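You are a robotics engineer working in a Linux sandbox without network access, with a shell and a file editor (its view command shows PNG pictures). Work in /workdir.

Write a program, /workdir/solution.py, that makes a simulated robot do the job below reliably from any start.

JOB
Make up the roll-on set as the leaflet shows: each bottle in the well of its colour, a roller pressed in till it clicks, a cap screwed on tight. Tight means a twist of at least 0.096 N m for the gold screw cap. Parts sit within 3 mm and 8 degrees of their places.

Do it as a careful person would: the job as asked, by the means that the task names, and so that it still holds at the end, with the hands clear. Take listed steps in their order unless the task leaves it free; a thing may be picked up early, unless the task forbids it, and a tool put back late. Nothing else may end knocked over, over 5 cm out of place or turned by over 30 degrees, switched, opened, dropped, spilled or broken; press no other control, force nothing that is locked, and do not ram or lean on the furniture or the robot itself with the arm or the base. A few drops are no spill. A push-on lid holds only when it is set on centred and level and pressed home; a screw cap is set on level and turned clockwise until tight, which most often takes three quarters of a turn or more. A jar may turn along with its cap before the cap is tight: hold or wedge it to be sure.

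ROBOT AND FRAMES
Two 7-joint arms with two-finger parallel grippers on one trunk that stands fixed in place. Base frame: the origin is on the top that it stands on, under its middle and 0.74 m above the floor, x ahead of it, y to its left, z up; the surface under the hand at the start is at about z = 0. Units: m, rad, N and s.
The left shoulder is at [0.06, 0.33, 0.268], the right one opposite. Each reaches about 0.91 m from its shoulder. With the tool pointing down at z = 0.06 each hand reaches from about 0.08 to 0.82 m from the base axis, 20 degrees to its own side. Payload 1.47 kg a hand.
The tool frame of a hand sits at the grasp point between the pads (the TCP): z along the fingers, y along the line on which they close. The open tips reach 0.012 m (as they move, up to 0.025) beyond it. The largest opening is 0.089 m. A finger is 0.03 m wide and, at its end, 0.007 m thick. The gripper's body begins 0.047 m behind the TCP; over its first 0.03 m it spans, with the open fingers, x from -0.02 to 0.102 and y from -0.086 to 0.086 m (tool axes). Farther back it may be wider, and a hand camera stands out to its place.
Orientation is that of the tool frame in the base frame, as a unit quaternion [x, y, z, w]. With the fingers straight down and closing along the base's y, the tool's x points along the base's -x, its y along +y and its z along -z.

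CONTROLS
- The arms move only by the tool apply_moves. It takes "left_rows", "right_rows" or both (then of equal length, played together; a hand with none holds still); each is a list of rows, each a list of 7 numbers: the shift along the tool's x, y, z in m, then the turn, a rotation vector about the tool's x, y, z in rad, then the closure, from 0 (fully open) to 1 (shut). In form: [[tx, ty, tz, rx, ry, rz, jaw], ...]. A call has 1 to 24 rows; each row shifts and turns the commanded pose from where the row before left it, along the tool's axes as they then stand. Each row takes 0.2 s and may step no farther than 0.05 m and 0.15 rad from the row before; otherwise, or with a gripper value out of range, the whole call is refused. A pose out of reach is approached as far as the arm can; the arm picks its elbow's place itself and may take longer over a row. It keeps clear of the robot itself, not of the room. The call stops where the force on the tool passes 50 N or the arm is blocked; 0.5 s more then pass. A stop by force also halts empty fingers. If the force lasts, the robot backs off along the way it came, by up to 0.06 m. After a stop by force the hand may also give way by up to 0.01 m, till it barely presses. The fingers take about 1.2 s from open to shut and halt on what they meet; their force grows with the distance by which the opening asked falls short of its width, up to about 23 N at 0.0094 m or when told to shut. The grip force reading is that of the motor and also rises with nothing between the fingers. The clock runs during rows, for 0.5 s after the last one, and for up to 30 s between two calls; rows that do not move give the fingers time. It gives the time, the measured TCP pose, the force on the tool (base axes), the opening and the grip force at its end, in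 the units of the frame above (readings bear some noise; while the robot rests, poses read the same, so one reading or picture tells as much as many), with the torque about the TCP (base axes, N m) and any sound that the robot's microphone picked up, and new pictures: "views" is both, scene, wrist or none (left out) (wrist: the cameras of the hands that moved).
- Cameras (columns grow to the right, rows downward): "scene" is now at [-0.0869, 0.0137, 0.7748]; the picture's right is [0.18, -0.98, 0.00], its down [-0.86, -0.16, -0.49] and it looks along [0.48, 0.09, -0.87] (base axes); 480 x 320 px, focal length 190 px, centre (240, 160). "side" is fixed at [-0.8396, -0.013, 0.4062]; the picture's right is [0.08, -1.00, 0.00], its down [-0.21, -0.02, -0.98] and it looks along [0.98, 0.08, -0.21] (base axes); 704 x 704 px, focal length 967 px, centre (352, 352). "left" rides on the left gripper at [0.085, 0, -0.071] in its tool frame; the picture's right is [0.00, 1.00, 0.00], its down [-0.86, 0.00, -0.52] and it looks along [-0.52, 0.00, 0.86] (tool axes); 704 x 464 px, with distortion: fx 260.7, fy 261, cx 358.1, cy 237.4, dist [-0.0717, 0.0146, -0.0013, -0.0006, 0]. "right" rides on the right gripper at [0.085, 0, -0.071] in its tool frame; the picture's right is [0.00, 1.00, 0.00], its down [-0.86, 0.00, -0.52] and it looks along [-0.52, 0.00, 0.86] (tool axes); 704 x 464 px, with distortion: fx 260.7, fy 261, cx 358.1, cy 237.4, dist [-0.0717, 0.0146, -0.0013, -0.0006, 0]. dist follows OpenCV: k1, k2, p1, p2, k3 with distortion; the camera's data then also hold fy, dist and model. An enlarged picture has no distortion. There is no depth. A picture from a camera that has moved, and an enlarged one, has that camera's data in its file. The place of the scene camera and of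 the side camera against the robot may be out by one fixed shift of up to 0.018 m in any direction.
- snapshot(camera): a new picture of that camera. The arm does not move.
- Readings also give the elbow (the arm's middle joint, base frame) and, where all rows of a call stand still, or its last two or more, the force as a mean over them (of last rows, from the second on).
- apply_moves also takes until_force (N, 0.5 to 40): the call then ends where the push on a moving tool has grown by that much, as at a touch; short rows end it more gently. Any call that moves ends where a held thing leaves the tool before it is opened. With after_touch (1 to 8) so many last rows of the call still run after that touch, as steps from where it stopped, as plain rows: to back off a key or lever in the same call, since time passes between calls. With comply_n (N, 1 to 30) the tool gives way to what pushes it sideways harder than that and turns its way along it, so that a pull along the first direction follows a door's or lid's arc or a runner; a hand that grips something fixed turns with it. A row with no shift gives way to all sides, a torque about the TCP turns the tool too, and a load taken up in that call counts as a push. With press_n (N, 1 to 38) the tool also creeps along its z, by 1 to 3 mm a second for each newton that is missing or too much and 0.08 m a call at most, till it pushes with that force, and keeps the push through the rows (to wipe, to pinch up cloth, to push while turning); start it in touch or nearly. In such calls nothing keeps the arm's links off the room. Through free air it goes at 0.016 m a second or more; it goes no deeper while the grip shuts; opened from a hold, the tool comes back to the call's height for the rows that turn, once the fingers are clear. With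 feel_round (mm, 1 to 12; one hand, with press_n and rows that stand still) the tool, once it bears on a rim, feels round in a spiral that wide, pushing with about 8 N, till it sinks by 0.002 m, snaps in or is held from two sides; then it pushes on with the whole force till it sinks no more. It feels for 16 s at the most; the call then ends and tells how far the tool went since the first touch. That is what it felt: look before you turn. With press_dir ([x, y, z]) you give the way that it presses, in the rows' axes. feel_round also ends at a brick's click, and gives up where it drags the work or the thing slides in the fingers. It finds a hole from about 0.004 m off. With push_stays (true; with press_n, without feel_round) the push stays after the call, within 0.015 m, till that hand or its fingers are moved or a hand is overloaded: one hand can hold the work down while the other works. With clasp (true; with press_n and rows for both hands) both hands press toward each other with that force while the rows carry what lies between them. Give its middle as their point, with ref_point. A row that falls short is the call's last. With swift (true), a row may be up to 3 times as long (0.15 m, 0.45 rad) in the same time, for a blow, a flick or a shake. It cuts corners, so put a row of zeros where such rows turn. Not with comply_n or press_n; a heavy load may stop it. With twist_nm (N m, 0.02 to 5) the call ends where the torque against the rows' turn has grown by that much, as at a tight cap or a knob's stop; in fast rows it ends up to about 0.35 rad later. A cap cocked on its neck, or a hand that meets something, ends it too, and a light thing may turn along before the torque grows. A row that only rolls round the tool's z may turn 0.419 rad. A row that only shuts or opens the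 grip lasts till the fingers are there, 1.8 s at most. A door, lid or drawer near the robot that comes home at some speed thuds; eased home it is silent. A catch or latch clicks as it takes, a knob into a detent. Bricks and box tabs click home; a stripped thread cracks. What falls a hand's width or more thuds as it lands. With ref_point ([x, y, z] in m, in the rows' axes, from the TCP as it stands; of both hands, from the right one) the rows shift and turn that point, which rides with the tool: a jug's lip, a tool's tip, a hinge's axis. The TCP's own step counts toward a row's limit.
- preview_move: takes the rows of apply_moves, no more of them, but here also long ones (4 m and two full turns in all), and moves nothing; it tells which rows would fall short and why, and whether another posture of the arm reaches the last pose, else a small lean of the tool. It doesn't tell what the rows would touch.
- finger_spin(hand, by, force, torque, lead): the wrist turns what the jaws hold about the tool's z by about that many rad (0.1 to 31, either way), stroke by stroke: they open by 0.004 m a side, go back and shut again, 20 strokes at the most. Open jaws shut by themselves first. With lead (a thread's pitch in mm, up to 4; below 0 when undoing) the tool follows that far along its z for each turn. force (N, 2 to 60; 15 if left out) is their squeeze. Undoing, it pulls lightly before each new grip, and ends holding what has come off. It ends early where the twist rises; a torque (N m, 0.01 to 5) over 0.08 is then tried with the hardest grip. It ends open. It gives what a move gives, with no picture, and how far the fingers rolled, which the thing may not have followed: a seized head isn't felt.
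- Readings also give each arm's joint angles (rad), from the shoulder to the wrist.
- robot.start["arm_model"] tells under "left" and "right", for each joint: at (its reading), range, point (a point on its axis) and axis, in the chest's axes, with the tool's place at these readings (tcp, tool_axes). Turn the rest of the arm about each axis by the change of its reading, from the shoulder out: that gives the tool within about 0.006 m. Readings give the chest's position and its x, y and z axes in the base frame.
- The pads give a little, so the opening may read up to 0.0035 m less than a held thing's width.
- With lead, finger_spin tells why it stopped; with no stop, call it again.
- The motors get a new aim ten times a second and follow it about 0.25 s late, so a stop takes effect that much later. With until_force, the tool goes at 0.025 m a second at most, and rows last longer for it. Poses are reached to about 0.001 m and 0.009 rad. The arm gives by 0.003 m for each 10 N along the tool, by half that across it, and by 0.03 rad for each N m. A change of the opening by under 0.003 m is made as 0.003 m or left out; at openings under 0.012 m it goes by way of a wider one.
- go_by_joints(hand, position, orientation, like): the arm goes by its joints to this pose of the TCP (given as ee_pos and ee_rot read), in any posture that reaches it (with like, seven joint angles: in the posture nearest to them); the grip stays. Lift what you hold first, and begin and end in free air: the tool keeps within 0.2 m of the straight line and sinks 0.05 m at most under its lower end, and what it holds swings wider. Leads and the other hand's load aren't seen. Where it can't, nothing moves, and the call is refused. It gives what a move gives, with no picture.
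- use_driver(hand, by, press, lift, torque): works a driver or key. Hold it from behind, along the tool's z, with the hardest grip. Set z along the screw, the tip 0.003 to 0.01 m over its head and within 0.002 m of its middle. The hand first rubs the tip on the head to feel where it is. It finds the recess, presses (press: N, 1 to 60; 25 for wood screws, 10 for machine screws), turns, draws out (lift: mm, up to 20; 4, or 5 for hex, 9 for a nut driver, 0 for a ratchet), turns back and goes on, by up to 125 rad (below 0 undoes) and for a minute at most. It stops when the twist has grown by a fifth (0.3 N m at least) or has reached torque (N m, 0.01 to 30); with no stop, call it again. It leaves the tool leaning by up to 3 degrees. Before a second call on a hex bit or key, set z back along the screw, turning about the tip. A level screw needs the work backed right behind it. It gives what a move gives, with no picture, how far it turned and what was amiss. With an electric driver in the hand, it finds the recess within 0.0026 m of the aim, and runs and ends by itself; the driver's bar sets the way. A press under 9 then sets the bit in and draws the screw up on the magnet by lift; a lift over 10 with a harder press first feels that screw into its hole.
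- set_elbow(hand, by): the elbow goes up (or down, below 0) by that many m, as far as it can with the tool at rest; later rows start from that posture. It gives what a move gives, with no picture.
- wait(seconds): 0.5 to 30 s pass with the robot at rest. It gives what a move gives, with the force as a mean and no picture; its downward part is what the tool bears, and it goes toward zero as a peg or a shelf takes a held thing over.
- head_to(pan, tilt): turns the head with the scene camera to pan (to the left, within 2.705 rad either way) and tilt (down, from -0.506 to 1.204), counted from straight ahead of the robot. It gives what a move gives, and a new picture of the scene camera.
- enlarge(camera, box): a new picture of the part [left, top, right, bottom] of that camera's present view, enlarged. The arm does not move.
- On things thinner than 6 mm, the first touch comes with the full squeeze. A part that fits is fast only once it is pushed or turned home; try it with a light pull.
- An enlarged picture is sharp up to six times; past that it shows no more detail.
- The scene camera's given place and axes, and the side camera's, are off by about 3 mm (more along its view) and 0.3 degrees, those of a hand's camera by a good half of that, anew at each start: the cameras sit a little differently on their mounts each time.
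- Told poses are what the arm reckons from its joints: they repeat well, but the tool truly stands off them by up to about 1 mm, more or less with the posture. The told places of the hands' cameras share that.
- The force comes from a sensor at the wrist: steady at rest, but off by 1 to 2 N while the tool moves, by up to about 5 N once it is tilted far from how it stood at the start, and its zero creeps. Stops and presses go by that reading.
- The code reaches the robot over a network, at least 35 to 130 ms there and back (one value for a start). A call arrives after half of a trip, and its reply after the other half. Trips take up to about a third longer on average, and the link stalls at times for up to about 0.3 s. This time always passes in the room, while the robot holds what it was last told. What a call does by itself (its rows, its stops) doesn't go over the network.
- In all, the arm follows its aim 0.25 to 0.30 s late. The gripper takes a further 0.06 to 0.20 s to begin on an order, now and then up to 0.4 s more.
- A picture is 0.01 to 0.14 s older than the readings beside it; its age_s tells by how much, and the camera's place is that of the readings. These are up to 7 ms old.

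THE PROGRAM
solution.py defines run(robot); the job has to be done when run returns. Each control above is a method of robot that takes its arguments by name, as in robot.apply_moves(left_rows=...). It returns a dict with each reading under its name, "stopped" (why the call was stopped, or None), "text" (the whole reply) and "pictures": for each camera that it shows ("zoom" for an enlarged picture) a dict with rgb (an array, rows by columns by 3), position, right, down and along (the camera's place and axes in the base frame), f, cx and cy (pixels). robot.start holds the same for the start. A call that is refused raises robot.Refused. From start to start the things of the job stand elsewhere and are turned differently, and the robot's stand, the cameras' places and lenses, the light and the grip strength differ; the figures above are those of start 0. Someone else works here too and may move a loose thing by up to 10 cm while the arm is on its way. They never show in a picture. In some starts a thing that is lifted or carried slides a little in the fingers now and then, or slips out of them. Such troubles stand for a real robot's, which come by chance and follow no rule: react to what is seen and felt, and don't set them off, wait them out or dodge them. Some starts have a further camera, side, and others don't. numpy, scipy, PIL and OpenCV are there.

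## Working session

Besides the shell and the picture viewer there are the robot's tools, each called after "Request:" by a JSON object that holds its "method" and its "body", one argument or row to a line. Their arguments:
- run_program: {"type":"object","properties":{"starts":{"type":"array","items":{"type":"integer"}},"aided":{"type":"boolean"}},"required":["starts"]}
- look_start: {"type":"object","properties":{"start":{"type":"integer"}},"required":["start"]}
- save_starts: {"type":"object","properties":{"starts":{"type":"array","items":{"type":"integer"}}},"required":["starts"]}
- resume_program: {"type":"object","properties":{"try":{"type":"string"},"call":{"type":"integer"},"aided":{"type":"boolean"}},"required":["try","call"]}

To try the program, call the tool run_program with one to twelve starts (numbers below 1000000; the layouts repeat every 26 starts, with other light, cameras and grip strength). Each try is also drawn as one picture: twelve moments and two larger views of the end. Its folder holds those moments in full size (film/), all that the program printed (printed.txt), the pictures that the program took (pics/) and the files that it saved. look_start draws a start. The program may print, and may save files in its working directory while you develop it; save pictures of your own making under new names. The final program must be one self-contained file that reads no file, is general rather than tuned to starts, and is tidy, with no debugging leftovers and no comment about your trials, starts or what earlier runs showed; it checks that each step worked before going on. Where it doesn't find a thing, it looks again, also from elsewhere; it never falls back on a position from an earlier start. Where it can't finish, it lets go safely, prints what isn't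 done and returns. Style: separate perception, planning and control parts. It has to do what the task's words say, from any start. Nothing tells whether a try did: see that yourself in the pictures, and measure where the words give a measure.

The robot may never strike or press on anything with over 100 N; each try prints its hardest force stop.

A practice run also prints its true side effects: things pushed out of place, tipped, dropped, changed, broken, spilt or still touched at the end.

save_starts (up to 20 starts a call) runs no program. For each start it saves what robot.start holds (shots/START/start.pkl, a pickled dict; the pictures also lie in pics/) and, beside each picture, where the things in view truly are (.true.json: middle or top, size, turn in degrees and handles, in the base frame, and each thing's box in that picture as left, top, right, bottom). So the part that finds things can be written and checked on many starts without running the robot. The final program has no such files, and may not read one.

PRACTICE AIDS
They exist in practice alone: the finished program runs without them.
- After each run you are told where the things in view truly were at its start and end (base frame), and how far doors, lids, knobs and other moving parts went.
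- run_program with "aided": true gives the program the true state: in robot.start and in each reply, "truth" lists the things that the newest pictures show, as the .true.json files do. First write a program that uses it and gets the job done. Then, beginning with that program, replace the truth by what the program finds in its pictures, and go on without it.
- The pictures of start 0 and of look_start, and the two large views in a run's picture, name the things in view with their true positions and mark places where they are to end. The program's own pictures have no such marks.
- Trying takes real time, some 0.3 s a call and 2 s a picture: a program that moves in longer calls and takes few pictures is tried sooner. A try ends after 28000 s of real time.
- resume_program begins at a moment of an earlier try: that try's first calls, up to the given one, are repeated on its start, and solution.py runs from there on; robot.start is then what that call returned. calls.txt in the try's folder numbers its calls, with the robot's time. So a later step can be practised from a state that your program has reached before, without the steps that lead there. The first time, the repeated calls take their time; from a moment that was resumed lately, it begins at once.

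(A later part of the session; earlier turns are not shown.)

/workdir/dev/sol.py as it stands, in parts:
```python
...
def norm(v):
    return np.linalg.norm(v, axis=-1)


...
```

```bash
cd /workdir/dev; cat > t40.py <<'EOF'
import glob,re,ast,numpy as np
np.set_printoptions(precision=3,suppress=True,linewidth=220)
for f in sorted(glob.glob('/workdir/runs/03[4-9]*/trace.txt')):
    last={}
    for l in open(f):
        m=re.match(r'(\d+) (\S+) (\S+) (\S+) (\{.*\}) -> (\[.*?\]) (\[.*?\]) (\[.*?\]) (\S+) ?(.*)',l)
        if not m: continue
        n,t,name,side,a,p,q,F,op,st=m.groups(); a=ast.literal_eval(a); p=np.array(eval(p)); q=np.array(eval(q))
        if name=='apply_moves' and side in last and 'press_n' not in a and not st:
            r=np.array(a[side+'_rows']); want=np.linalg.norm(r[:3]); got=np.linalg.norm(p-last[side])
            if want-got>0.003:
                d=min(np.hypot(p[0]-0.06,p[1]-s*0.33) for s in (1,-1))
                print(f.split('/')[3],n,side,'short %.1f of %.0f'%((want-got)*1e3,want*1e3),p,'foot %.0f mast %.0f'%(d*1e3,np.hypot(*p[:2])*1e3),q,F)
        last[side]=p
EOF
python3 t40.py
```

```text
034_start0 181 right short 3.4 of 4 [0.272 0.066 0.113] foot 338 mast 280 [ 1.155  0.094 -0.08   2.292  0.023  0.749  1.841] [0.5, 1.6, 7.6]
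034_start0 183 right short 5.1 of 60 [0.27  0.064 0.168] foot 339 mast 278 [ 1.148  0.    -0.07   2.222  0.003  0.925  1.859] [-0.1, 0.1, -0.1]
034_start0 267 right short 3.1 of 4 [0.363 0.157 0.113] foot 349 mast 395 [ 0.871  0.459  0.164  1.778 -0.093  0.897  1.866] [1.1, 2.7, 9.9]
034_start0 269 right short 7.9 of 60 [0.36  0.154 0.165] foot 348 mast 392 [ 0.869  0.396  0.171  1.709 -0.075  1.047  1.855] [0.2, 0.3, 0.4]
034_start0 304 right short 3.3 of 4 [0.407 0.202 0.114] foot 370 mast 455 [ 0.96   0.665  0.042  1.44  -0.024  1.026  2.053] [1.0, 1.6, 11.8]
034_start0 306 right short 10.3 of 60 [0.406 0.2   0.163] foot 369 mast 452 [ 0.965  0.623  0.04   1.358 -0.026  1.169  2.056] [0.4, 0.3, -0.4]
034_start1 77 left short 3.3 of 60 [0.271 0.067 0.137] foot 337 mast 279 [ 0.862 -0.323  0.035  2.655  0.009  0.799  0.106] [0.1, 0.1, -0.2]
034_start1 97 right short 4.0 of 60 [0.316 0.111 0.142] foot 337 mast 335 [ 1.065  0.229 -0.021  2.012  0.005  0.902  1.82 ] [-0.6, 0.0, -0.1]
034_start1 227 left short 3.7 of 60 [0.314 0.114 0.169] foot 334 mast 334 [ 0.389 -0.393  0.307  2.585  0.14   0.958 -0.456] [-0.3, 0.0, 0.0]
034_start1 297 left short 3.6 of 60 [0.359 0.158 0.168] foot 345 mast 392 [ 0.394 -0.339  0.127  2.557  0.047  0.934 -0.298] [-0.5, -0.6, -0.1]
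034_start1 354 left short 3.1 of 4 [0.407 0.202 0.113] foot 369 mast 454 [ 0.218 -0.148  0.138  2.569  0.03   0.717 -0.454] [0.5, -0.5, 7.5]
034_start1 356 left short 3.9 of 60 [0.405 0.203 0.169] foot 367 mast 453 [ 0.22  -0.265  0.127  2.494  0.047  0.916 -0.471] [-0.4, 0.0, -0.1]
034_start1 460 right short 3.5 of 4 [0.271 0.066 0.114] foot 338 mast 279 [ 1.121  0.093 -0.045  2.288  0.021  0.757  1.321] [0.5, 1.9, 7.4]
034_start1 462 right short 5.8 of 60 [0.27  0.063 0.168] foot 340 mast 277 [ 1.11  -0.003 -0.037  2.224  0.016  0.929  1.326] [-0.7, 0.2, -0.4]
034_start1 1074 left short 19.3 of 60 [ 0.244 -0.23   0.154] foot 210 mast 336 [ 1.204  0.471  0.051  1.621 -0.005  1.054  0.904] [0.0, -0.6, 0.4]
034_start1 1142 left short 49.8 of 60 [ 0.229 -0.224  0.098] foot 200 mast 320 [1.096 0.48  0.155 1.812 0.087 0.806 0.911] [0.0, -0.7, 0.4]
034_start1 1335 left short 40.2 of 60 [ 0.246 -0.227  0.145] foot 213 mast 335 [ 0.953  0.487  0.349  1.66  -0.169  1.019  0.995] [0.0, -0.7, 0.7]
034_start2 79 left short 3.1 of 60 [0.27  0.067 0.136] foot 336 mast 278 [ 0.654 -0.328  0.25   2.649  0.101  0.812  0.031] [-0.1, 0.1, -0.2]
034_start2 133 right short 4.0 of 60 [0.316 0.112 0.136] foot 337 mast 335 [ 1.107  0.244 -0.065  2.011  0.014  0.895  1.82 ] [-0.4, 0.2, -0.2]
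034_start2 167 left short 3.4 of 60 [0.406 0.202 0.136] foot 369 mast 454 [ 0.248 -0.199  0.105  2.539  0.03   0.801 -0.464] [0.0, 0.3, -0.6]
034_start2 289 right short 3.1 of 4 [0.362 0.156 0.112] foot 348 mast 394 [ 1.093  0.457 -0.087  1.78   0.045  0.894  1.768] [1.3, 2.0, 12.2]
034_start2 291 right short 9.5 of 60 [0.36  0.154 0.162] foot 348 mast 392 [ 1.091  0.394 -0.087  1.717  0.037  1.037  1.773] [-0.1, 0.5, -0.5]
034_start2 329 right short 3.8 of 4 [0.408 0.202 0.113] foot 371 mast 455 [ 1.211  0.691 -0.298  1.428  0.218  1.047  1.649] [0.8, 1.2, 8.1]
034_start2 331 right short 6.6 of 60 [0.406 0.2   0.166] foot 370 mast 453 [ 1.206  0.639 -0.304  1.353  0.194  1.183  1.667] [0.2, 0.4, -0.4]
034_start2 389 right short 3.6 of 4 [0.272 0.066 0.113] foot 338 mast 279 [ 1.396  0.098 -0.319  2.292  0.049  0.747  1.829] [1.4, 1.9, 7.6]
034_start2 391 right short 4.8 of 60 [0.271 0.064 0.168] foot 340 mast 278 [ 1.386 -0.003 -0.309  2.227  0.003  0.92   1.862] [0.1, 0.8, 0.3]
034_start2 694 left short 54.6 of 60 [ 0.224 -0.01   0.115] foot 359 mast 224 [ 1.018  0.138  0.089  2.19   0.021  1.18  -1.222] [0.0, 0.2, -0.2]
034_start2 979 left short 16.3 of 60 [ 0.238 -0.123  0.22 ] foot 273 mast 268 [ 1.007  0.07   0.194  1.984 -0.012  1.094 -2.194] [2.8, -4.2, -24.6]
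034_start2 1102 left short 12.4 of 60 [ 0.224 -0.155  0.221] foot 240 mast 272 [ 1.143  0.12   0.068  1.927  0.096  1.061 -1.604] [2.0, -6.2, -20.3]
034_start4 93 right short 3.7 of 60 [0.317 0.11  0.135] foot 338 mast 335 [ 1.073  0.239 -0.028  2.023 -0.007  0.881  1.836] [-0.2, 0.0, 0.3]
034_start4 223 right short 19.8 of 60 [0.312 0.104 0.148] foot 339 mast 329 [ 1.061  0.195 -0.019  2.042  0.012  0.906  1.82 ] [0.1, 0.4, 0.0]
034_start4 497 right short 3.5 of 4 [0.363 0.156 0.114] foot 349 mast 395 [ 0.862  0.468  0.173  1.763 -0.094  0.918  1.861] [1.0, 2.0, 7.6]
034_start4 499 right short 6.7 of 60 [0.361 0.154 0.167] foot 348 mast 393 [ 0.859  0.401  0.182  1.698 -0.075  1.059  1.85 ] [0.1, 0.4, -0.3]
034_start4 530 right short 3.7 of 4 [0.408 0.201 0.113] foot 371 mast 455 [ 0.979  0.665  0.014  1.44  -0.005  1.025  1.777] [1.0, 1.9, 9.8]
034_start4 532 right short 8.2 of 60 [0.406 0.199 0.164] foot 370 mast 453 [ 0.983  0.616  0.012  1.365 -0.009  1.162  1.78 ] [0.5, 0.4, -0.2]
034_start4 567 right short 3.8 of 4 [0.272 0.067 0.115] foot 338 mast 280 [ 1.408  0.099 -0.333  2.283  0.052  0.761  1.827] [0.8, 2.1, 6.8]
034_start4 569 right short 4.2 of 60 [0.271 0.064 0.171] foot 339 mast 279 [ 1.4   -0.007 -0.321  2.222 -0.003  0.925  1.871] [0.2, 0.2, 0.2]
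034_start4 590 right short 38.3 of 60 [ 0.101 -0.153  0.134] foot 181 mast 183 [-0.281 -0.756  1.073  2.697 -2.398 -1.159 -0.475] [0.5, 0.6, 0.4]
034_start4 634 right short 39.6 of 60 [ 0.1   -0.153  0.134] foot 181 mast 183 [-0.271 -0.742  1.072  2.695 -2.407 -1.147 -0.463] [0.4, 0.6, 0.1]
034_start4 678 right short 38.3 of 60 [ 0.1   -0.153  0.134] foot 181 mast 183 [-0.279 -0.766  1.08   2.695 -2.396 -1.164 -0.476] [0.6, 0.8, 0.2]
037_start27 75 left short 3.0 of 60 [0.271 0.067 0.137] foot 337 mast 279 [ 0.819 -0.326  0.082  2.658  0.026  0.792  0.091] [0.0, -0.2, 0.0]
037_start27 158 right short 3.1 of 4 [0.272 0.065 0.113] foot 339 mast 280 [ 1.567  0.103 -0.494  2.297  0.082  0.745  1.276] [0.8, 1.8, 7.4]
037_start27 160 right short 5.4 of 60 [0.271 0.063 0.167] foot 340 mast 278 [ 1.557  0.    -0.482  2.224  0.009  0.923  1.332] [-0.5, 0.3, 0.1]
037_start27 223 left short 3.5 of 4 [0.317 0.112 0.113] foot 337 mast 336 [ 0.529 -0.267  0.188  2.679  0.059  0.719 -0.122] [0.8, -0.8, 7.1]
037_start27 225 left short 3.7 of 60 [0.315 0.114 0.169] foot 334 mast 335 [ 0.532 -0.393  0.169  2.599  0.075  0.932 -0.143] [-0.2, 0.4, 0.6]
037_start27 287 right short 3.5 of 4 [0.362 0.155 0.114] foot 349 mast 394 [ 0.946  0.452  0.075  1.78  -0.033  0.899  1.822] [1.0, 1.7, 8.5]
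037_start27 289 right short 7.0 of 60 [0.361 0.153 0.167] foot 349 mast 392 [ 0.946  0.386  0.079  1.716 -0.031  1.042  1.822] [-0.2, -0.1, -0.2]
037_start27 391 right short 3.6 of 4 [0.407 0.202 0.113] foot 370 mast 455 [ 0.993  0.67   0.003  1.428 -0.017  1.037  1.792] [1.5, 2.2, 11.5]
037_start27 393 right short 11.0 of 60 [0.406 0.2   0.162] foot 369 mast 452 [ 0.997  0.628  0.003  1.351 -0.019  1.176  1.794] [-0.2, -0.1, -0.5]
037_start28 108 right short 3.7 of 60 [0.317 0.111 0.136] foot 338 mast 336 [ 1.112  0.244 -0.072  2.009  0.017  0.895  1.82 ] [-0.2, 0.1, -0.1]
037_start28 174 right short 3.5 of 4 [0.272 0.066 0.113] foot 338 mast 280 [ 1.248  0.094 -0.169  2.29   0.024  0.75   1.843] [0.1, 1.9, 7.1]
037_start28 176 right short 4.9 of 60 [0.27  0.063 0.168] foot 340 mast 278 [ 1.239 -0.002 -0.159  2.222  0.     0.927  1.861] [-0.4, 0.2, -0.4]
037_start28 209 left short 3.3 of 60 [0.315 0.113 0.169] foot 335 mast 335 [ 0.607 -0.38   0.094  2.59   0.042  0.941 -0.112] [0.0, -0.1, -0.1]
037_start28 243 right short 3.6 of 4 [0.363 0.156 0.113] foot 349 mast 395 [ 1.061  0.456 -0.052  1.775  0.021  0.901  1.785] [0.5, 1.5, 11.0]
037_start28 245 right short 9.6 of 60 [0.361 0.153 0.164] foot 349 mast 392 [ 1.061  0.391 -0.052  1.716  0.016  1.04   1.789] [-0.3, -0.1, -0.3]
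037_start28 311 right short 3.8 of 4 [0.408 0.202 0.113] foot 371 mast 455 [ 1.063  0.667 -0.096  1.44   0.072  1.026  1.733] [0.2, 1.0, 12.5]
037_start28 313 right short 10.4 of 60 [0.406 0.199 0.163] foot 370 mast 452 [ 1.063  0.621 -0.098  1.363  0.063  1.166  1.742] [-0.3, 0.0, -0.2]
037_start29 93 right short 3.5 of 60 [0.316 0.111 0.135] foot 337 mast 335 [ 1.03   0.241  0.014  2.019 -0.002  0.885  1.831] [0.1, 0.1, 0.0]
037_start29 123 right short 3.8 of 60 [0.362 0.156 0.136] foot 348 mast 394 [ 1.033  0.431 -0.017  1.742 -0.002  0.97   1.805] [0.1, -0.3, -0.2]
037_start29 156 left short 3.2 of 60 [0.406 0.203 0.139] foot 368 mast 453 [ 0.25  -0.201  0.106  2.525  0.021  0.831 -0.442] [-0.1, 0.3, -0.5]
037_start29 190 left short 3.6 of 60 [0.268 0.07  0.168] foot 334 mast 277 [ 0.738 -0.389  0.155  2.601  0.07   0.932  0.059] [0.5, 0.0, -0.4]
037_start29 225 left short 3.0 of 60 [0.315 0.113 0.169] foot 334 mast 334 [ 0.648 -0.38   0.056  2.592  0.026  0.937  0.166] [0.1, 0.4, -0.1]
037_start29 290 right short 3.7 of 4 [0.362 0.156 0.113] foot 349 mast 395 [ 0.969  0.456  0.051  1.777 -0.021  0.897  1.81 ] [1.1, 0.9, 12.1]
037_start29 292 right short 8.5 of 60 [0.36  0.154 0.164] foot 348 mast 392 [ 0.967  0.387  0.054  1.719 -0.017  1.033  1.808] [-0.1, -0.1, 0.0]
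037_start29 299 left short 3.2 of 80 [0.534 0.314 0.125] foot 474 mast 620 [ 0.201  0.403 -0.155  1.792 -0.009  1.295  2.939] [-0.1, 0.4, -0.3]
037_start29 375 right short 3.4 of 4 [0.407 0.202 0.112] foot 370 mast 454 [ 1.056  0.667 -0.087  1.442  0.066  1.025  1.742] [0.6, 0.4, 12.5]
037_start29 377 right short 9.3 of 60 [0.405 0.199 0.163] foot 369 mast 451 [ 1.054  0.618 -0.087  1.368  0.059  1.162  1.747] [0.3, 0.0, 0.2]
037_start30 123 right short 4.5 of 60 [0.362 0.157 0.136] foot 348 mast 394 [ 0.946  0.438  0.08   1.73  -0.038  0.983  1.827] [0.2, 0.1, -0.5]
037_start30 173 right short 3.2 of 60 [0.271 0.065 0.169] foot 339 mast 279 [0.241 0.007 0.838 2.213 0.    0.932 1.602] [0.2, 0.7, 0.0]
037_start30 207 left short 3.6 of 4 [0.317 0.112 0.112] foot 337 mast 336 [ 0.634 -0.257  0.072  2.677  0.028  0.721 -0.101] [0.4, 0.0, 6.9]
037_start30 209 left short 3.6 of 60 [0.315 0.114 0.168] foot 334 mast 335 [ 0.632 -0.38   0.07   2.594  0.033  0.935 -0.106] [-0.4, 0.3, -0.2]
037_start30 242 right short 3.8 of 4 [0.363 0.157 0.113] foot 349 mast 395 [ 1.07   0.457 -0.066  1.773  0.042  0.902  1.766] [0.7, 1.3, 9.4]
037_start30 244 right short 7.0 of 60 [0.361 0.154 0.166] foot 349 mast 393 [ 1.07   0.391 -0.066  1.71   0.033  1.045  1.773] [0.5, 1.3, -0.1]
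037_start31 114 right short 3.3 of 60 [0.315 0.039 0.137] foot 387 mast 318 [-0.017  0.099  0.991  2.257 -0.099  0.834  1.826] [-0.1, 0.0, -0.3]
037_start31 194 right short 4.1 of 60 [ 0.27  -0.008  0.17 ] foot 384 mast 270 [ 0.925 -0.208  0.063  2.436  0.023  0.915  1.754] [0.2, -0.2, -0.5]
037_start31 223 right short 3.4 of 4 [0.317 0.04  0.113] foot 387 mast 320 [ 0.571  0.106  0.396  2.285 -0.061  0.75   2.053] [0.6, 0.9, 6.3]
037_start31 225 right short 3.3 of 60 [0.316 0.039 0.169] foot 388 mast 318 [ 0.564  0.003  0.401  2.215 -0.002  0.927  2.009] [-0.1, -0.1, -0.1]
037_start31 308 left short 3.4 of 4 [0.362 0.087 0.112] foot 388 mast 373 [ 0.449 -0.093  0.229  2.51   0.033  0.716 -0.133] [0.5, -1.2, 7.2]
037_start31 310 left short 3.2 of 60 [0.36  0.088 0.169] foot 386 mast 371 [ 0.45  -0.204  0.22   2.433  0.058  0.915 -0.152] [-0.4, -0.4, 0.0]
037_start31 372 left short 4.9 of 60 [0.405 0.133 0.167] foot 397 mast 426 [ 0.555 -0.162 -0.035  2.402 -0.009  0.906 -0.258] [-0.6, -0.2, 0.0]
037_start32 107 right short 4.4 of 60 [0.315 0.11  0.134] foot 337 mast 334 [ 1.059  0.23  -0.014  2.042  0.     0.857  1.829] [-0.1, 0.3, -0.6]
037_start32 137 right short 3.9 of 60 [0.362 0.156 0.135] foot 348 mast 394 [ 1.033  0.428 -0.024  1.749  0.024  0.96   1.785] [0.0, 0.2, -0.3]
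037_start32 185 left short 3.4 of 4 [0.272 0.066 0.114] foot 338 mast 279 [ 0.73  -0.257  0.169  2.667  0.063  0.733  0.063] [0.2, -0.7, 8.2]
037_start32 187 left short 4.1 of 60 [0.271 0.068 0.17 ] foot 336 mast 279 [ 0.73  -0.38   0.157  2.585  0.073  0.942  0.047] [0.2, -0.5, -0.2]
037_start32 219 right short 3.1 of 4 [0.317 0.111 0.114] foot 338 mast 336 [ 1.075  0.267 -0.038  2.056  0.028  0.805  1.798] [0.2, 0.6, 8.7]
037_start32 221 right short 5.2 of 60 [0.316 0.109 0.168] foot 338 mast 335 [ 1.07   0.187 -0.033  1.99   0.023  0.962  1.803] [0.4, 0.2, -0.1]
037_start32 256 left short 3.5 of 4 [0.362 0.157 0.113] foot 348 mast 395 [ 0.431 -0.23   0.091  2.649  0.035  0.705 -0.288] [1.6, -1.1, 8.5]
037_start32 258 left short 5.5 of 60 [0.359 0.159 0.168] foot 345 mast 393 [ 0.431 -0.351  0.087  2.574  0.038  0.913 -0.291] [0.2, -0.3, 0.1]
037_start32 293 left short 3.4 of 4 [0.408 0.202 0.114] foot 370 mast 455 [ 0.131 -0.154  0.223  2.567  0.051  0.721 -0.731] [0.9, -0.2, 7.7]
037_start32 295 left short 3.5 of 60 [0.406 0.203 0.17 ] foot 368 mast 453 [ 0.138 -0.267  0.209  2.487  0.065  0.925 -0.744] [0.0, -0.2, 0.0]
037_start33 70 right short 3.8 of 60 [0.27  0.066 0.135] foot 337 mast 278 [ 0.829  0.059  0.267  2.258 -0.052  0.833  1.918] [-0.1, 0.3, 0.0]
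037_start33 104 right short 3.8 of 60 [0.314 0.111 0.135] foot 335 mast 333 [ 1.152  0.244 -0.112  2.016  0.042  0.89   1.808] [-0.2, 0.2, -0.1]
037_start33 130 left short 3.2 of 60 [0.281 0.268 0.055] foot 229 mast 388 [ 0.34  -0.497 -0.094  3.075 -0.084  0.572  0.326] [0.7, 1.2, 9.1]
037_start33 324 right short 3.5 of 4 [0.271 0.066 0.113] foot 338 mast 278 [ 1.3    0.096 -0.223  2.292  0.044  0.75   1.829] [0.9, 1.4, 6.1]
037_start33 326 right short 4.3 of 60 [0.27  0.064 0.168] foot 339 mast 277 [ 1.293 -0.003 -0.213  2.224  0.002  0.925  1.862] [0.0, 0.2, 0.4]
037_start33 359 right short 3.1 of 4 [0.317 0.111 0.113] foot 338 mast 335 [ 1.086  0.274 -0.044  2.046  0.016  0.822  1.813] [1.0, 2.5, 10.9]
037_start33 361 right short 7.9 of 60 [0.314 0.108 0.165] foot 338 mast 332 [ 1.08   0.19  -0.038  1.991  0.01   0.965  1.817] [-0.3, 0.5, -0.1]
037_start33 394 left short 3.3 of 60 [0.361 0.157 0.168] foot 347 mast 394 [ 0.51  -0.339  0.012  2.564  0.002  0.918 -0.264] [0.0, 0.3, 0.1]
037_start33 456 left short 5.1 of 60 [0.406 0.203 0.168] foot 368 mast 453 [ 0.237 -0.262  0.11   2.494  0.04   0.913 -0.463] [0.1, 0.1, 0.0]
037_start34 211 right short 4.0 of 60 [0.361 0.085 0.136] foot 388 mast 371 [ 1.007  0.248 -0.072  2.009  0.035  0.885  1.695] [0.2, 0.4, -0.1]
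037_start34 230 right short 3.0 of 12 [0.41  0.129 0.108] foot 404 mast 430 [ 0.955  0.485 -0.037  1.744  0.002  0.916  1.716] [-0.1, 0.4, -0.7]
037_start34 236 right short 4.0 of 60 [0.406 0.131 0.135] foot 399 mast 426 [ 0.953  0.442 -0.028  1.73   0.007  0.967  1.71 ] [0.1, 0.2, -0.1]
037_start34 269 left short 4.5 of 60 [ 0.27  -0.002  0.168] foot 390 mast 270 [ 1.    -0.176  0.007  2.412 -0.003  0.908  0.222] [0.2, -0.1, -0.5]
037_start34 299 right short 3.2 of 4 [0.317 0.041 0.113] foot 387 mast 319 [ 1.361  0.108 -0.403  2.281  0.082  0.757  1.161] [0.3, 1.6, 7.1]
037_start34 301 right short 3.7 of 60 [0.316 0.04  0.169] foot 387 mast 318 [ 1.353  0.009 -0.393  2.21   0.017  0.93   1.21 ] [-0.2, 0.8, 0.2]
< truncated lines 106-204 >
...hort 3.6 of 60 [0.406 0.203 0.135] foot 369 mast 454 [ 0.344 -0.197  0.005  2.539  0.009  0.803 -0.44 ] [0.4, 0.3, 0.0]
039_start26 242 right short 3.5 of 4 [0.272 0.066 0.114] foot 339 mast 280 [ 1.243  0.091 -0.164  2.293  0.023  0.75   1.325] [0.9, 0.5, 7.3]
039_start26 244 right short 3.3 of 60 [0.271 0.064 0.17 ] foot 340 mast 279 [ 1.232 -0.005 -0.154  2.222  0.     0.929  1.339] [0.0, 0.2, 0.9]
039_start26 280 right short 6.7 of 60 [0.316 0.108 0.166] foot 339 mast 334 [ 1.112  0.19  -0.075  1.991  0.021  0.96   1.815] [0.2, -0.2, 0.6]
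039_start26 343 right short 3.3 of 4 [0.362 0.156 0.114] foot 348 mast 394 [ 0.866  0.456  0.171  1.784 -0.099  0.895  1.871] [1.5, 2.1, 11.0]
039_start26 345 right short 8.1 of 60 [0.36  0.154 0.166] foot 347 mast 391 [ 0.862  0.387  0.18   1.724 -0.08   1.031  1.859] [0.5, 0.1, 0.7]
039_start26 415 left short 3.6 of 4 [0.409 0.202 0.113] foot 371 mast 456 [ 0.342 -0.141  0.01   2.562  0.     0.719 -0.176] [1.3, 0.2, 7.8]
039_start26 417 left short 3.5 of 60 [0.407 0.203 0.169] foot 369 mast 454 [ 0.34  -0.257  0.01   2.489  0.007  0.915 -0.183] [0.6, 0.2, 0.3]
039_start47 179 right short 3.8 of 4 [0.272 0.066 0.114] foot 339 mast 280 [ 1.424  0.6   -0.51   1.628 -2.813 -1.    -1.543] [1.2, 0.1, 7.7]
039_start47 211 right short 3.7 of 4 [0.317 0.112 0.114] foot 337 mast 336 [ 1.3    0.822 -0.492  1.257 -2.749 -1.15  -1.569] [0.3, 0.2, 7.5]
039_start47 213 right short 3.3 of 60 [0.316 0.111 0.171] foot 337 mast 335 [ 1.3    0.784 -0.515  1.157 -2.772 -1.292 -1.543] [0.3, 0.0, 0.0]
039_start47 336 right short 3.5 of 4 [0.363 0.157 0.115] foot 349 mast 395 [ 1.021  0.454 -0.01   1.775  0.017  0.901  1.525] [1.5, 1.6, 11.0]
039_start47 338 right short 8.6 of 60 [0.36  0.154 0.166] foot 348 mast 391 [ 1.021  0.391 -0.009  1.709  0.009  1.047  1.532] [0.1, 0.2, 0.1]
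039_start47 1445 right short 8.9 of 60 [0.406 0.201 0.164] foot 369 mast 452 [ 0.925  0.621  0.098  1.36  -0.066  1.168  1.817] [0.6, 0.8, 0.6]
039_start48 81 left short 3.1 of 60 [0.27  0.067 0.138] foot 336 mast 278 [ 0.764 -0.318  0.136  2.637  0.052  0.829  0.07 ] [0.1, -0.4, -0.5]
039_start48 112 right short 3.1 of 60 [0.317 0.111 0.137] foot 337 mast 336 [ 1.112  0.236 -0.073  2.021  0.026  0.881  1.812] [-0.4, 0.1, -0.5]
039_start48 141 left short 3.4 of 60 [0.361 0.157 0.136] foot 347 mast 393 [ 0.354 -0.279  0.169  2.613  0.061  0.808 -0.302] [0.2, -0.4, -0.7]
039_start48 171 left short 3.1 of 60 [0.406 0.202 0.136] foot 369 mast 454 [ 0.37  -0.199 -0.016  2.538 -0.005  0.805 -0.419] [0.3, -0.7, -0.2]
039_start48 202 right short 3.3 of 4 [0.271 0.066 0.112] foot 338 mast 279 [ 1.346  0.099 -0.269  2.29   0.045  0.75   1.306] [0.9, 1.1, 7.4]
039_start48 204 right short 5.2 of 60 [0.27  0.064 0.167] foot 339 mast 277 [ 1.337  0.    -0.258  2.225  0.005  0.922  1.335] [0.0, 0.3, -0.5]
039_start48 236 left short 4.8 of 60 [0.315 0.113 0.167] foot 335 mast 334 [ 0.63  -0.38   0.077  2.599  0.031  0.929 -0.101] [0.5, -0.4, -0.8]
039_start48 302 right short 3.9 of 4 [0.362 0.158 0.113] foot 348 mast 395 [ 0.853  0.466  0.185  1.772 -0.101  0.904  1.873] [-0.2, 0.2, 9.5]
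039_start48 304 right short 7.0 of 60 [0.361 0.156 0.165] foot 348 mast 393 [ 0.85   0.4    0.194  1.707 -0.082  1.045  1.862] [-0.5, 0.0, -0.6]
039_start48 368 right short 3.4 of 4 [0.407 0.202 0.114] foot 370 mast 455 [ 0.916  0.667  0.103  1.436 -0.073  1.033  1.822] [0.2, 1.1, 8.8]
039_start48 370 right short 7.2 of 60 [0.406 0.199 0.167] foot 370 mast 452 [ 0.916  0.616  0.105  1.361 -0.066  1.171  1.817] [-0.4, -0.2, -0.3]
039_start49 175 right short 3.3 of 60 [0.361 0.157 0.138] foot 347 mast 393 [ 0.974  0.429  0.052  1.738 -0.03   0.976  1.82 ] [-0.3, -0.2, 0.0]
039_start49 192 right short 4.4 of 60 [0.406 0.202 0.135] foot 369 mast 454 [ 1.065  0.66  -0.098  1.382  0.061  1.112  1.742] [-0.5, -0.2, -0.1]
039_start49 225 left short 3.2 of 4 [0.272 0.066 0.112] foot 338 mast 280 [ 0.815 -0.258  0.08   2.677  0.033  0.716  0.084] [0.2, -0.2, 11.0]
039_start49 227 left short 5.7 of 60 [0.269 0.069 0.166] foot 335 mast 278 [ 0.812 -0.379  0.079  2.601  0.04   0.925  0.077] [-0.2, 0.0, -0.1]
039_start49 260 right short 3.5 of 4 [0.316 0.112 0.113] foot 337 mast 335 [ 1.105  0.272 -0.065  2.051  0.035  0.81   1.801] [0.4, 1.1, 7.0]
039_start49 262 right short 5.1 of 60 [0.314 0.109 0.168] foot 337 mast 333 [ 1.1    0.188 -0.061  1.99   0.026  0.965  1.808] [-0.4, -0.1, -0.1]
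039_start49 295 right short 3.2 of 4 [0.362 0.156 0.114] foot 348 mast 394 [ 1.061  0.454 -0.052  1.778  0.03   0.899  1.777] [1.1, 1.4, 7.7]
039_start49 297 right short 5.9 of 60 [0.361 0.155 0.168] foot 348 mast 393 [ 1.058  0.387 -0.051  1.709  0.024  1.045  1.78 ] [-0.4, -0.3, 0.0]
039_start49 336 right short 3.7 of 4 [0.407 0.203 0.114] foot 370 mast 455 [ 1.103  0.668 -0.148  1.44   0.113  1.028  1.445] [0.0, 1.0, 12.3]
039_start49 338 right short 11.1 of 60 [0.405 0.2   0.163] foot 369 mast 451 [ 1.101  0.62  -0.152  1.37   0.099  1.162  1.456] [-0.7, -1.0, 0.2]
039_start62 113 right short 3.9 of 60 [0.316 0.11  0.137] foot 337 mast 335 [ 1.087  0.237 -0.049  2.019  0.024  0.888  1.813] [0.4, 0.0, -1.0]
039_start62 130 left short 3.1 of 60 [0.362 0.159 0.136] foot 347 mast 395 [ 0.534 -0.286 -0.019  2.623 -0.005  0.794 -0.267] [0.6, 0.1, -0.4]
039_start62 179 right short 3.3 of 4 [0.271 0.066 0.114] foot 338 mast 279 [ 1.354  0.093 -0.278  2.293  0.045  0.749  1.307] [-0.3, 1.0, 7.8]
039_start62 181 right short 5.0 of 60 [0.27  0.063 0.169] foot 340 mast 278 [ 1.344 -0.003 -0.265  2.224  0.003  0.927  1.339] [-0.3, 0.1, -0.2]
039_start62 249 right short 7.4 of 60 [0.361 0.154 0.167] foot 349 mast 393 [ 1.061  0.391 -0.056  1.709  0.03   1.049  1.782] [-0.4, -0.3, -0.6]
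039_start62 282 right short 3.2 of 4 [0.407 0.202 0.114] foot 370 mast 454 [ 1.178  0.681 -0.255  1.435  0.192  1.038  1.407] [-0.3, 1.8, 9.2]
039_start62 284 right short 7.4 of 60 [0.406 0.2   0.166] foot 369 mast 453 [ 1.175  0.63  -0.258  1.36   0.171  1.175  1.422] [-1.0, -0.2, 0.0]
039_start63 88 left short 3.3 of 60 [0.316 0.113 0.136] foot 335 mast 335 [ 0.641 -0.314  0.059  2.646  0.04   0.819 -0.117] [0.2, 0.3, -0.1]
039_start63 179 right short 4.0 of 60 [0.41  0.199 0.138] foot 374 mast 456 [ 0.915  0.658  0.103  1.375 -0.073  1.124  1.815] [0.2, -0.3, 0.3]
039_start63 198 left short 3.4 of 4 [0.271 0.066 0.113] foot 338 mast 279 [ 0.777 -0.26   0.12   2.672  0.052  0.728  0.333] [1.8, -0.9, 6.3]
039_start63 200 left short 3.2 of 60 [0.27  0.069 0.17 ] foot 335 mast 278 [ 0.771 -0.387  0.119  2.594  0.054  0.937  0.332] [0.3, 0.1, -0.2]
039_start63 234 right short 3.4 of 4 [0.318 0.112 0.117] foot 338 mast 337 [ 1.098  0.265 -0.059  2.047  0.024  0.815  1.812] [1.1, 0.9, 10.3]
039_start63 236 right short 7.8 of 60 [0.316 0.109 0.169] foot 338 mast 334 [ 1.096  0.19  -0.054  1.984  0.01   0.97   1.824] [0.2, -0.3, 0.6]
039_start63 270 right short 3.2 of 4 [0.363 0.157 0.113] foot 349 mast 395 [ 1.117  0.461 -0.117  1.775  0.061  0.899  1.499] [1.0, 0.9, 11.8]
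039_start63 272 right short 8.5 of 60 [0.362 0.154 0.164] foot 349 mast 393 [ 1.115  0.393 -0.117  1.716  0.049  1.035  1.506] [0.0, -0.1, 0.4]
039_start63 420 left short 3.6 of 4 [0.407 0.203 0.114] foot 370 mast 455 [ 0.18  -0.161  0.173  2.58   0.044  0.705 -0.73 ] [1.6, -1.7, 8.6]
039_start63 422 left short 4.7 of 60 [0.404 0.204 0.169] foot 367 mast 453 [ 0.185 -0.278  0.161  2.505  0.059  0.906 -0.742] [-0.2, -0.6, 0.3]
039_start67 104 left short 3.2 of 60 [ 0.27  -0.002  0.136] foot 389 mast 270 [ 0.784 -0.119  0.225  2.452  0.028  0.813  0.197] [0.0, 0.9, -0.5]
039_start67 168 right short 3.4 of 60 [0.362 0.086 0.136] foot 388 mast 372 [ 1.04   0.248 -0.105  2.007  0.035  0.887  1.696] [0.2, 0.2, -0.1]
039_start67 262 right short 3.1 of 4 [ 0.272 -0.005  0.115] foot 388 mast 272 [ 0.887 -0.098  0.101  2.512  0.033  0.716  1.747] [1.0, 1.9, 5.8]
039_start67 264 right short 4.8 of 60 [ 0.271 -0.006  0.17 ] foot 386 mast 271 [ 0.878 -0.206  0.106  2.436  0.045  0.909  1.74 ] [-0.3, 0.0, -0.2]
039_start67 294 left short 3.1 of 4 [0.317 0.041 0.113] foot 387 mast 319 [ 0.81  -0.094  0.035  2.512  0.005  0.721  0.059] [0.8, 0.2, 7.0]
039_start67 296 left short 3.6 of 60 [0.315 0.042 0.17 ] foot 385 mast 318 [ 0.803 -0.209  0.044  2.44   0.005  0.911  0.061] [-0.1, 0.5, 0.4]
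039_start67 326 left short 3.1 of 4 [0.362 0.086 0.114] foot 388 mast 372 [ 0.532 -0.093  0.148  2.508  0.014  0.719  0.141] [0.7, 1.1, 8.1]
039_start67 328 left short 3.4 of 60 [0.361 0.087 0.17 ] foot 387 mast 371 [ 0.531 -0.206  0.143  2.435  0.04   0.909  0.119] [0.1, 0.5, 0.1]
039_start67 434 left short 3.5 of 4 [0.407 0.131 0.114] foot 400 mast 428 [ 0.522 -0.058 -0.002  2.47  -0.005  0.721 -0.257] [0.4, 0.8, 7.6]
039_start67 436 left short 3.1 of 60 [0.405 0.133 0.171] foot 398 mast 427 [ 0.517 -0.164  0.002  2.391  0.     0.916 -0.262] [0.4, 0.5, 0.3]
039_start68 138 right short 4.1 of 60 [0.362 0.155 0.136] foot 349 mast 394 [ 1.075  0.424 -0.073  1.754  0.045  0.956  1.759] [-0.2, 0.1, 0.5]
039_start68 197 left short 3.1 of 4 [0.271 0.066 0.114] foot 338 mast 279 [ 0.648 -0.267  0.258  2.67   0.093  0.733  0.042] [0.5, -0.1, 8.0]
039_start68 199 left short 3.2 of 60 [0.269 0.068 0.171] foot 335 mast 278 [ 0.653 -0.389  0.237  2.585  0.11   0.948  0.021] [0.0, 0.0, 0.4]
039_start68 231 left short 3.4 of 4 [0.316 0.112 0.116] foot 336 mast 335 [ 0.618 -0.271  0.091  2.674  0.038  0.737 -0.113] [0.6, -0.4, 7.8]
039_start68 269 right short 3.3 of 4 [0.363 0.157 0.115] foot 349 mast 395 [ 0.988  0.457  0.028  1.766 -0.012  0.911  1.812] [0.4, -0.1, 12.0]
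039_start68 271 right short 9.3 of 60 [0.361 0.154 0.165] foot 349 mast 393 [ 0.986  0.393  0.031  1.707 -0.012  1.047  1.812] [0.2, 0.1, 0.0]
039_start68 309 right short 3.7 of 4 [0.409 0.202 0.114] foot 371 mast 456 [ 1.1    0.672 -0.148  1.431  0.108  1.035  1.461] [1.1, 1.1, 12.3]
039_start68 311 right short 11.2 of 60 [0.406 0.199 0.163] foot 370 mast 453 [ 1.096  0.623 -0.148  1.363  0.098  1.166  1.466] [0.7, 0.5, -0.3]
039_start72 228 left short 3.6 of 60 [ 0.235 -0.037  0.171] foot 342 mast 238 [ 0.855 -0.141  0.264  2.365  0.049  0.915  0.038] [-0.3, 0.0, -0.1]
039_start72 258 right short 3.9 of 4 [0.28  0.004 0.111] foot 393 mast 280 [ 1.087 -0.047 -0.101  2.464 -0.003  0.719  1.777] [0.8, 1.2, 6.7]
039_start72 292 right short 3.1 of 4 [0.325 0.05  0.111] foot 386 mast 329 [ 1.14   0.14  -0.18   2.241  0.033  0.754  1.724] [-0.3, -0.4, 8.6]
039_start72 294 right short 5.4 of 60 [0.325 0.048 0.166] foot 387 mast 328 [ 1.133  0.047 -0.175  2.175  0.007  0.923  1.742] [-0.3, -0.4, 0.5]
039_start72 432 left short 4.0 of 60 [0.371 0.099 0.169] foot 388 mast 384 [ 0.337 -0.199  0.293  2.419  0.073  0.925 -0.468] [-0.7, 0.3, -0.1]
039_start72 508 right short 14.1 of 50 [ 0.12  -0.242  0.052] foot 107 mast 270 [ 1.241 -0.501 -0.469  3.044 -0.171  1.087  0.258] [-0.7, -0.3, 0.2]
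039_start72 604 left short 31.3 of 50 [ 0.115 -0.238  0.066] foot 107 mast 265 [0.955 0.475 0.44  2.11  1.374 0.415 0.965] [-0.6, 0.4, 0.7]
039_start72 637 right short 28.0 of 40 [ 0.134 -0.257  0.079] foot 104 mast 289 [ 0.885 -0.464  0.049  2.967 -0.052  1.248 -0.091] [-0.4, 0.1, 0.2]
039_start72 638 right short 76.5 of 80 [ 0.131 -0.254  0.079] foot 104 mast 286 [ 0.895 -0.464  0.056  2.967 -0.04   1.25  -0.084] [-0.5, 0.0, -0.2]
039_start72 656 left short 29.6 of 40 [ 0.143 -0.258  0.074] foot 110 mast 295 [1.028 0.525 0.255 1.977 1.234 0.635 0.988] [-0.2, 0.1, 0.5]
039_start72 675 right short 7.6 of 40 [ 0.068 -0.237  0.055] foot 93 mast 247 [ 1.274 -0.405  0.126  3.019  0.099  1.141 -0.003] [-0.5, -0.2, 0.2]
039_start72 676 right short 63.3 of 65 [ 0.07  -0.238  0.055] foot 93 mast 248 [ 1.271 -0.407  0.124  3.019  0.094  1.141 -0.005] [-0.5, -0.4, 0.5]
039_start72 695 right short 41.3 of 50 [ 0.111 -0.239  0.074] foot 104 mast 264 [-0.204  0.571  1.374  2.655  2.683 -0.963 -2.393] [0.2, -0.3, 0.0]
039_start72 730 right short 23.7 of 40 [ 0.139 -0.258  0.064] foot 107 mast 293 [-0.382 -0.29   1.22   2.806  0.215  1.286  2.902] [-0.3, -0.3, 0.2]
039_start72 753 left short 23.3 of 40 [ 0.07  -0.237  0.068] foot 94 mast 247 [ 1.176  0.545  0.173  1.918 -2.182 -0.248 -1.407] [-0.3, 0.9, 0.7]
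039_start72 754 left short 64.9 of 65 [ 0.07  -0.237  0.068] foot 94 mast 247 [ 1.175  0.543  0.175  1.918 -2.183 -0.248 -1.407] [-0.3, 0.8, 0.6]
039_start72 775 left short 22.4 of 40 [ 0.142 -0.258  0.063] foot 109 mast 294 [ 1.164  0.538  0.105  1.969  1.328  0.686 -2.21 ] [-0.1, 1.0, 0.5]
039_start72 794 left short 32.2 of 50 [ 0.115 -0.238  0.067] foot 108 mast 264 [0.953 0.473 0.436 2.112 1.375 0.428 0.953] [-0.6, 0.7, 0.5]
039_start72 830 left short 10.0 of 40 [ 0.071 -0.234  0.05 ] foot 96 mast 245 [ 1.738  0.665 -0.471  2.281 -0.81  -0.789  0.529] [-0.3, 0.7, 0.4]
039_start72 831 left short 64.0 of 65 [ 0.071 -0.234  0.05 ] foot 96 mast 245 [ 1.737  0.665 -0.471  2.279 -0.812 -0.789  0.529] [-0.4, 0.7, 0.6]
039_start72 850 right short 22.6 of 40 [ 0.14  -0.26   0.064] foot 107 mast 295 [ 0.661 -0.112  0.098  2.815 -0.009  1.257 -0.021] [-0.6, 0.0, -0.2]
039_start72 870 left short 28.5 of 40 [ 0.14  -0.256  0.074] foot 109 mast 292 [0.998 0.522 0.295 1.991 1.223 0.618 0.986] [-0.5, 0.9, 0.3]
039_start72 889 right short 6.2 of 40 [ 0.068 -0.238  0.053] foot 92 mast 248 [ 1.267 -0.401  0.134  3.021  0.101  1.134  0.002] [-0.5, 0.0, 0.0]
039_start72 890 right short 64.8 of 65 [ 0.068 -0.238  0.054] foot 93 mast 247 [ 1.267 -0.403  0.134  3.021  0.101  1.134  0.002] [-0.5, 0.0, -0.1]
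039_start72 910 right short 41.7 of 50 [ 0.111 -0.239  0.076] foot 104 mast 264 [-0.201  0.567  1.37   2.651  2.686 -0.969 -2.395] [-0.8, -0.3, -0.4]
039_start73 177 right short 3.3 of 4 [0.272 0.066 0.114] foot 339 mast 280 [ 1.438  0.096 -0.363  2.29   0.058  0.756  1.295] [1.2, 2.0, 7.7]
039_start73 179 right short 4.0 of 60 [0.271 0.063 0.17 ] foot 340 mast 278 [ 1.428 -0.007 -0.351  2.222  0.005  0.93   1.333] [-0.4, 0.4, 0.3]
039_start73 210 right short 3.2 of 4 [0.317 0.111 0.113] foot 338 mast 336 [ 1.086  0.271 -0.045  2.053  0.021  0.812  1.812] [0.8, 1.7, 8.0]
039_start73 212 right short 5.9 of 60 [0.316 0.108 0.167] foot 339 mast 334 [ 1.079  0.188 -0.04   1.99   0.016  0.967  1.815] [-0.2, 0.0, 0.1]
039_start73 290 right short 3.4 of 4 [0.362 0.157 0.113] foot 349 mast 395 [ 1.107  0.459 -0.108  1.772  0.068  0.906  1.491] [0.9, 1.6, 8.5]
039_start73 292 right short 6.3 of 60 [0.361 0.154 0.167] foot 349 mast 392 [ 1.105  0.391 -0.108  1.709  0.056  1.049  1.499] [-0.1, 0.6, -0.4]
039_start73 586 right short 3.2 of 80 [0.382 0.041 0.116] foot 432 mast 384 [ 0.984  0.318  0.     1.97  -0.367  1.04   2.244] [1.0, 0.9, 0.2]
039_start73 913 right short 3.3 of 4 [0.408 0.201 0.113] foot 371 mast 455 [ 1.225  0.693 -0.323  1.429  0.239  1.049  1.637] [1.2, 2.0, 9.3]
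039_start73 915 right short 7.6 of 60 [0.406 0.2   0.165] foot 370 mast 453 [ 1.222  0.641 -0.328  1.358  0.215  1.182  1.655] [0.3, 0.2, -0.7]
```

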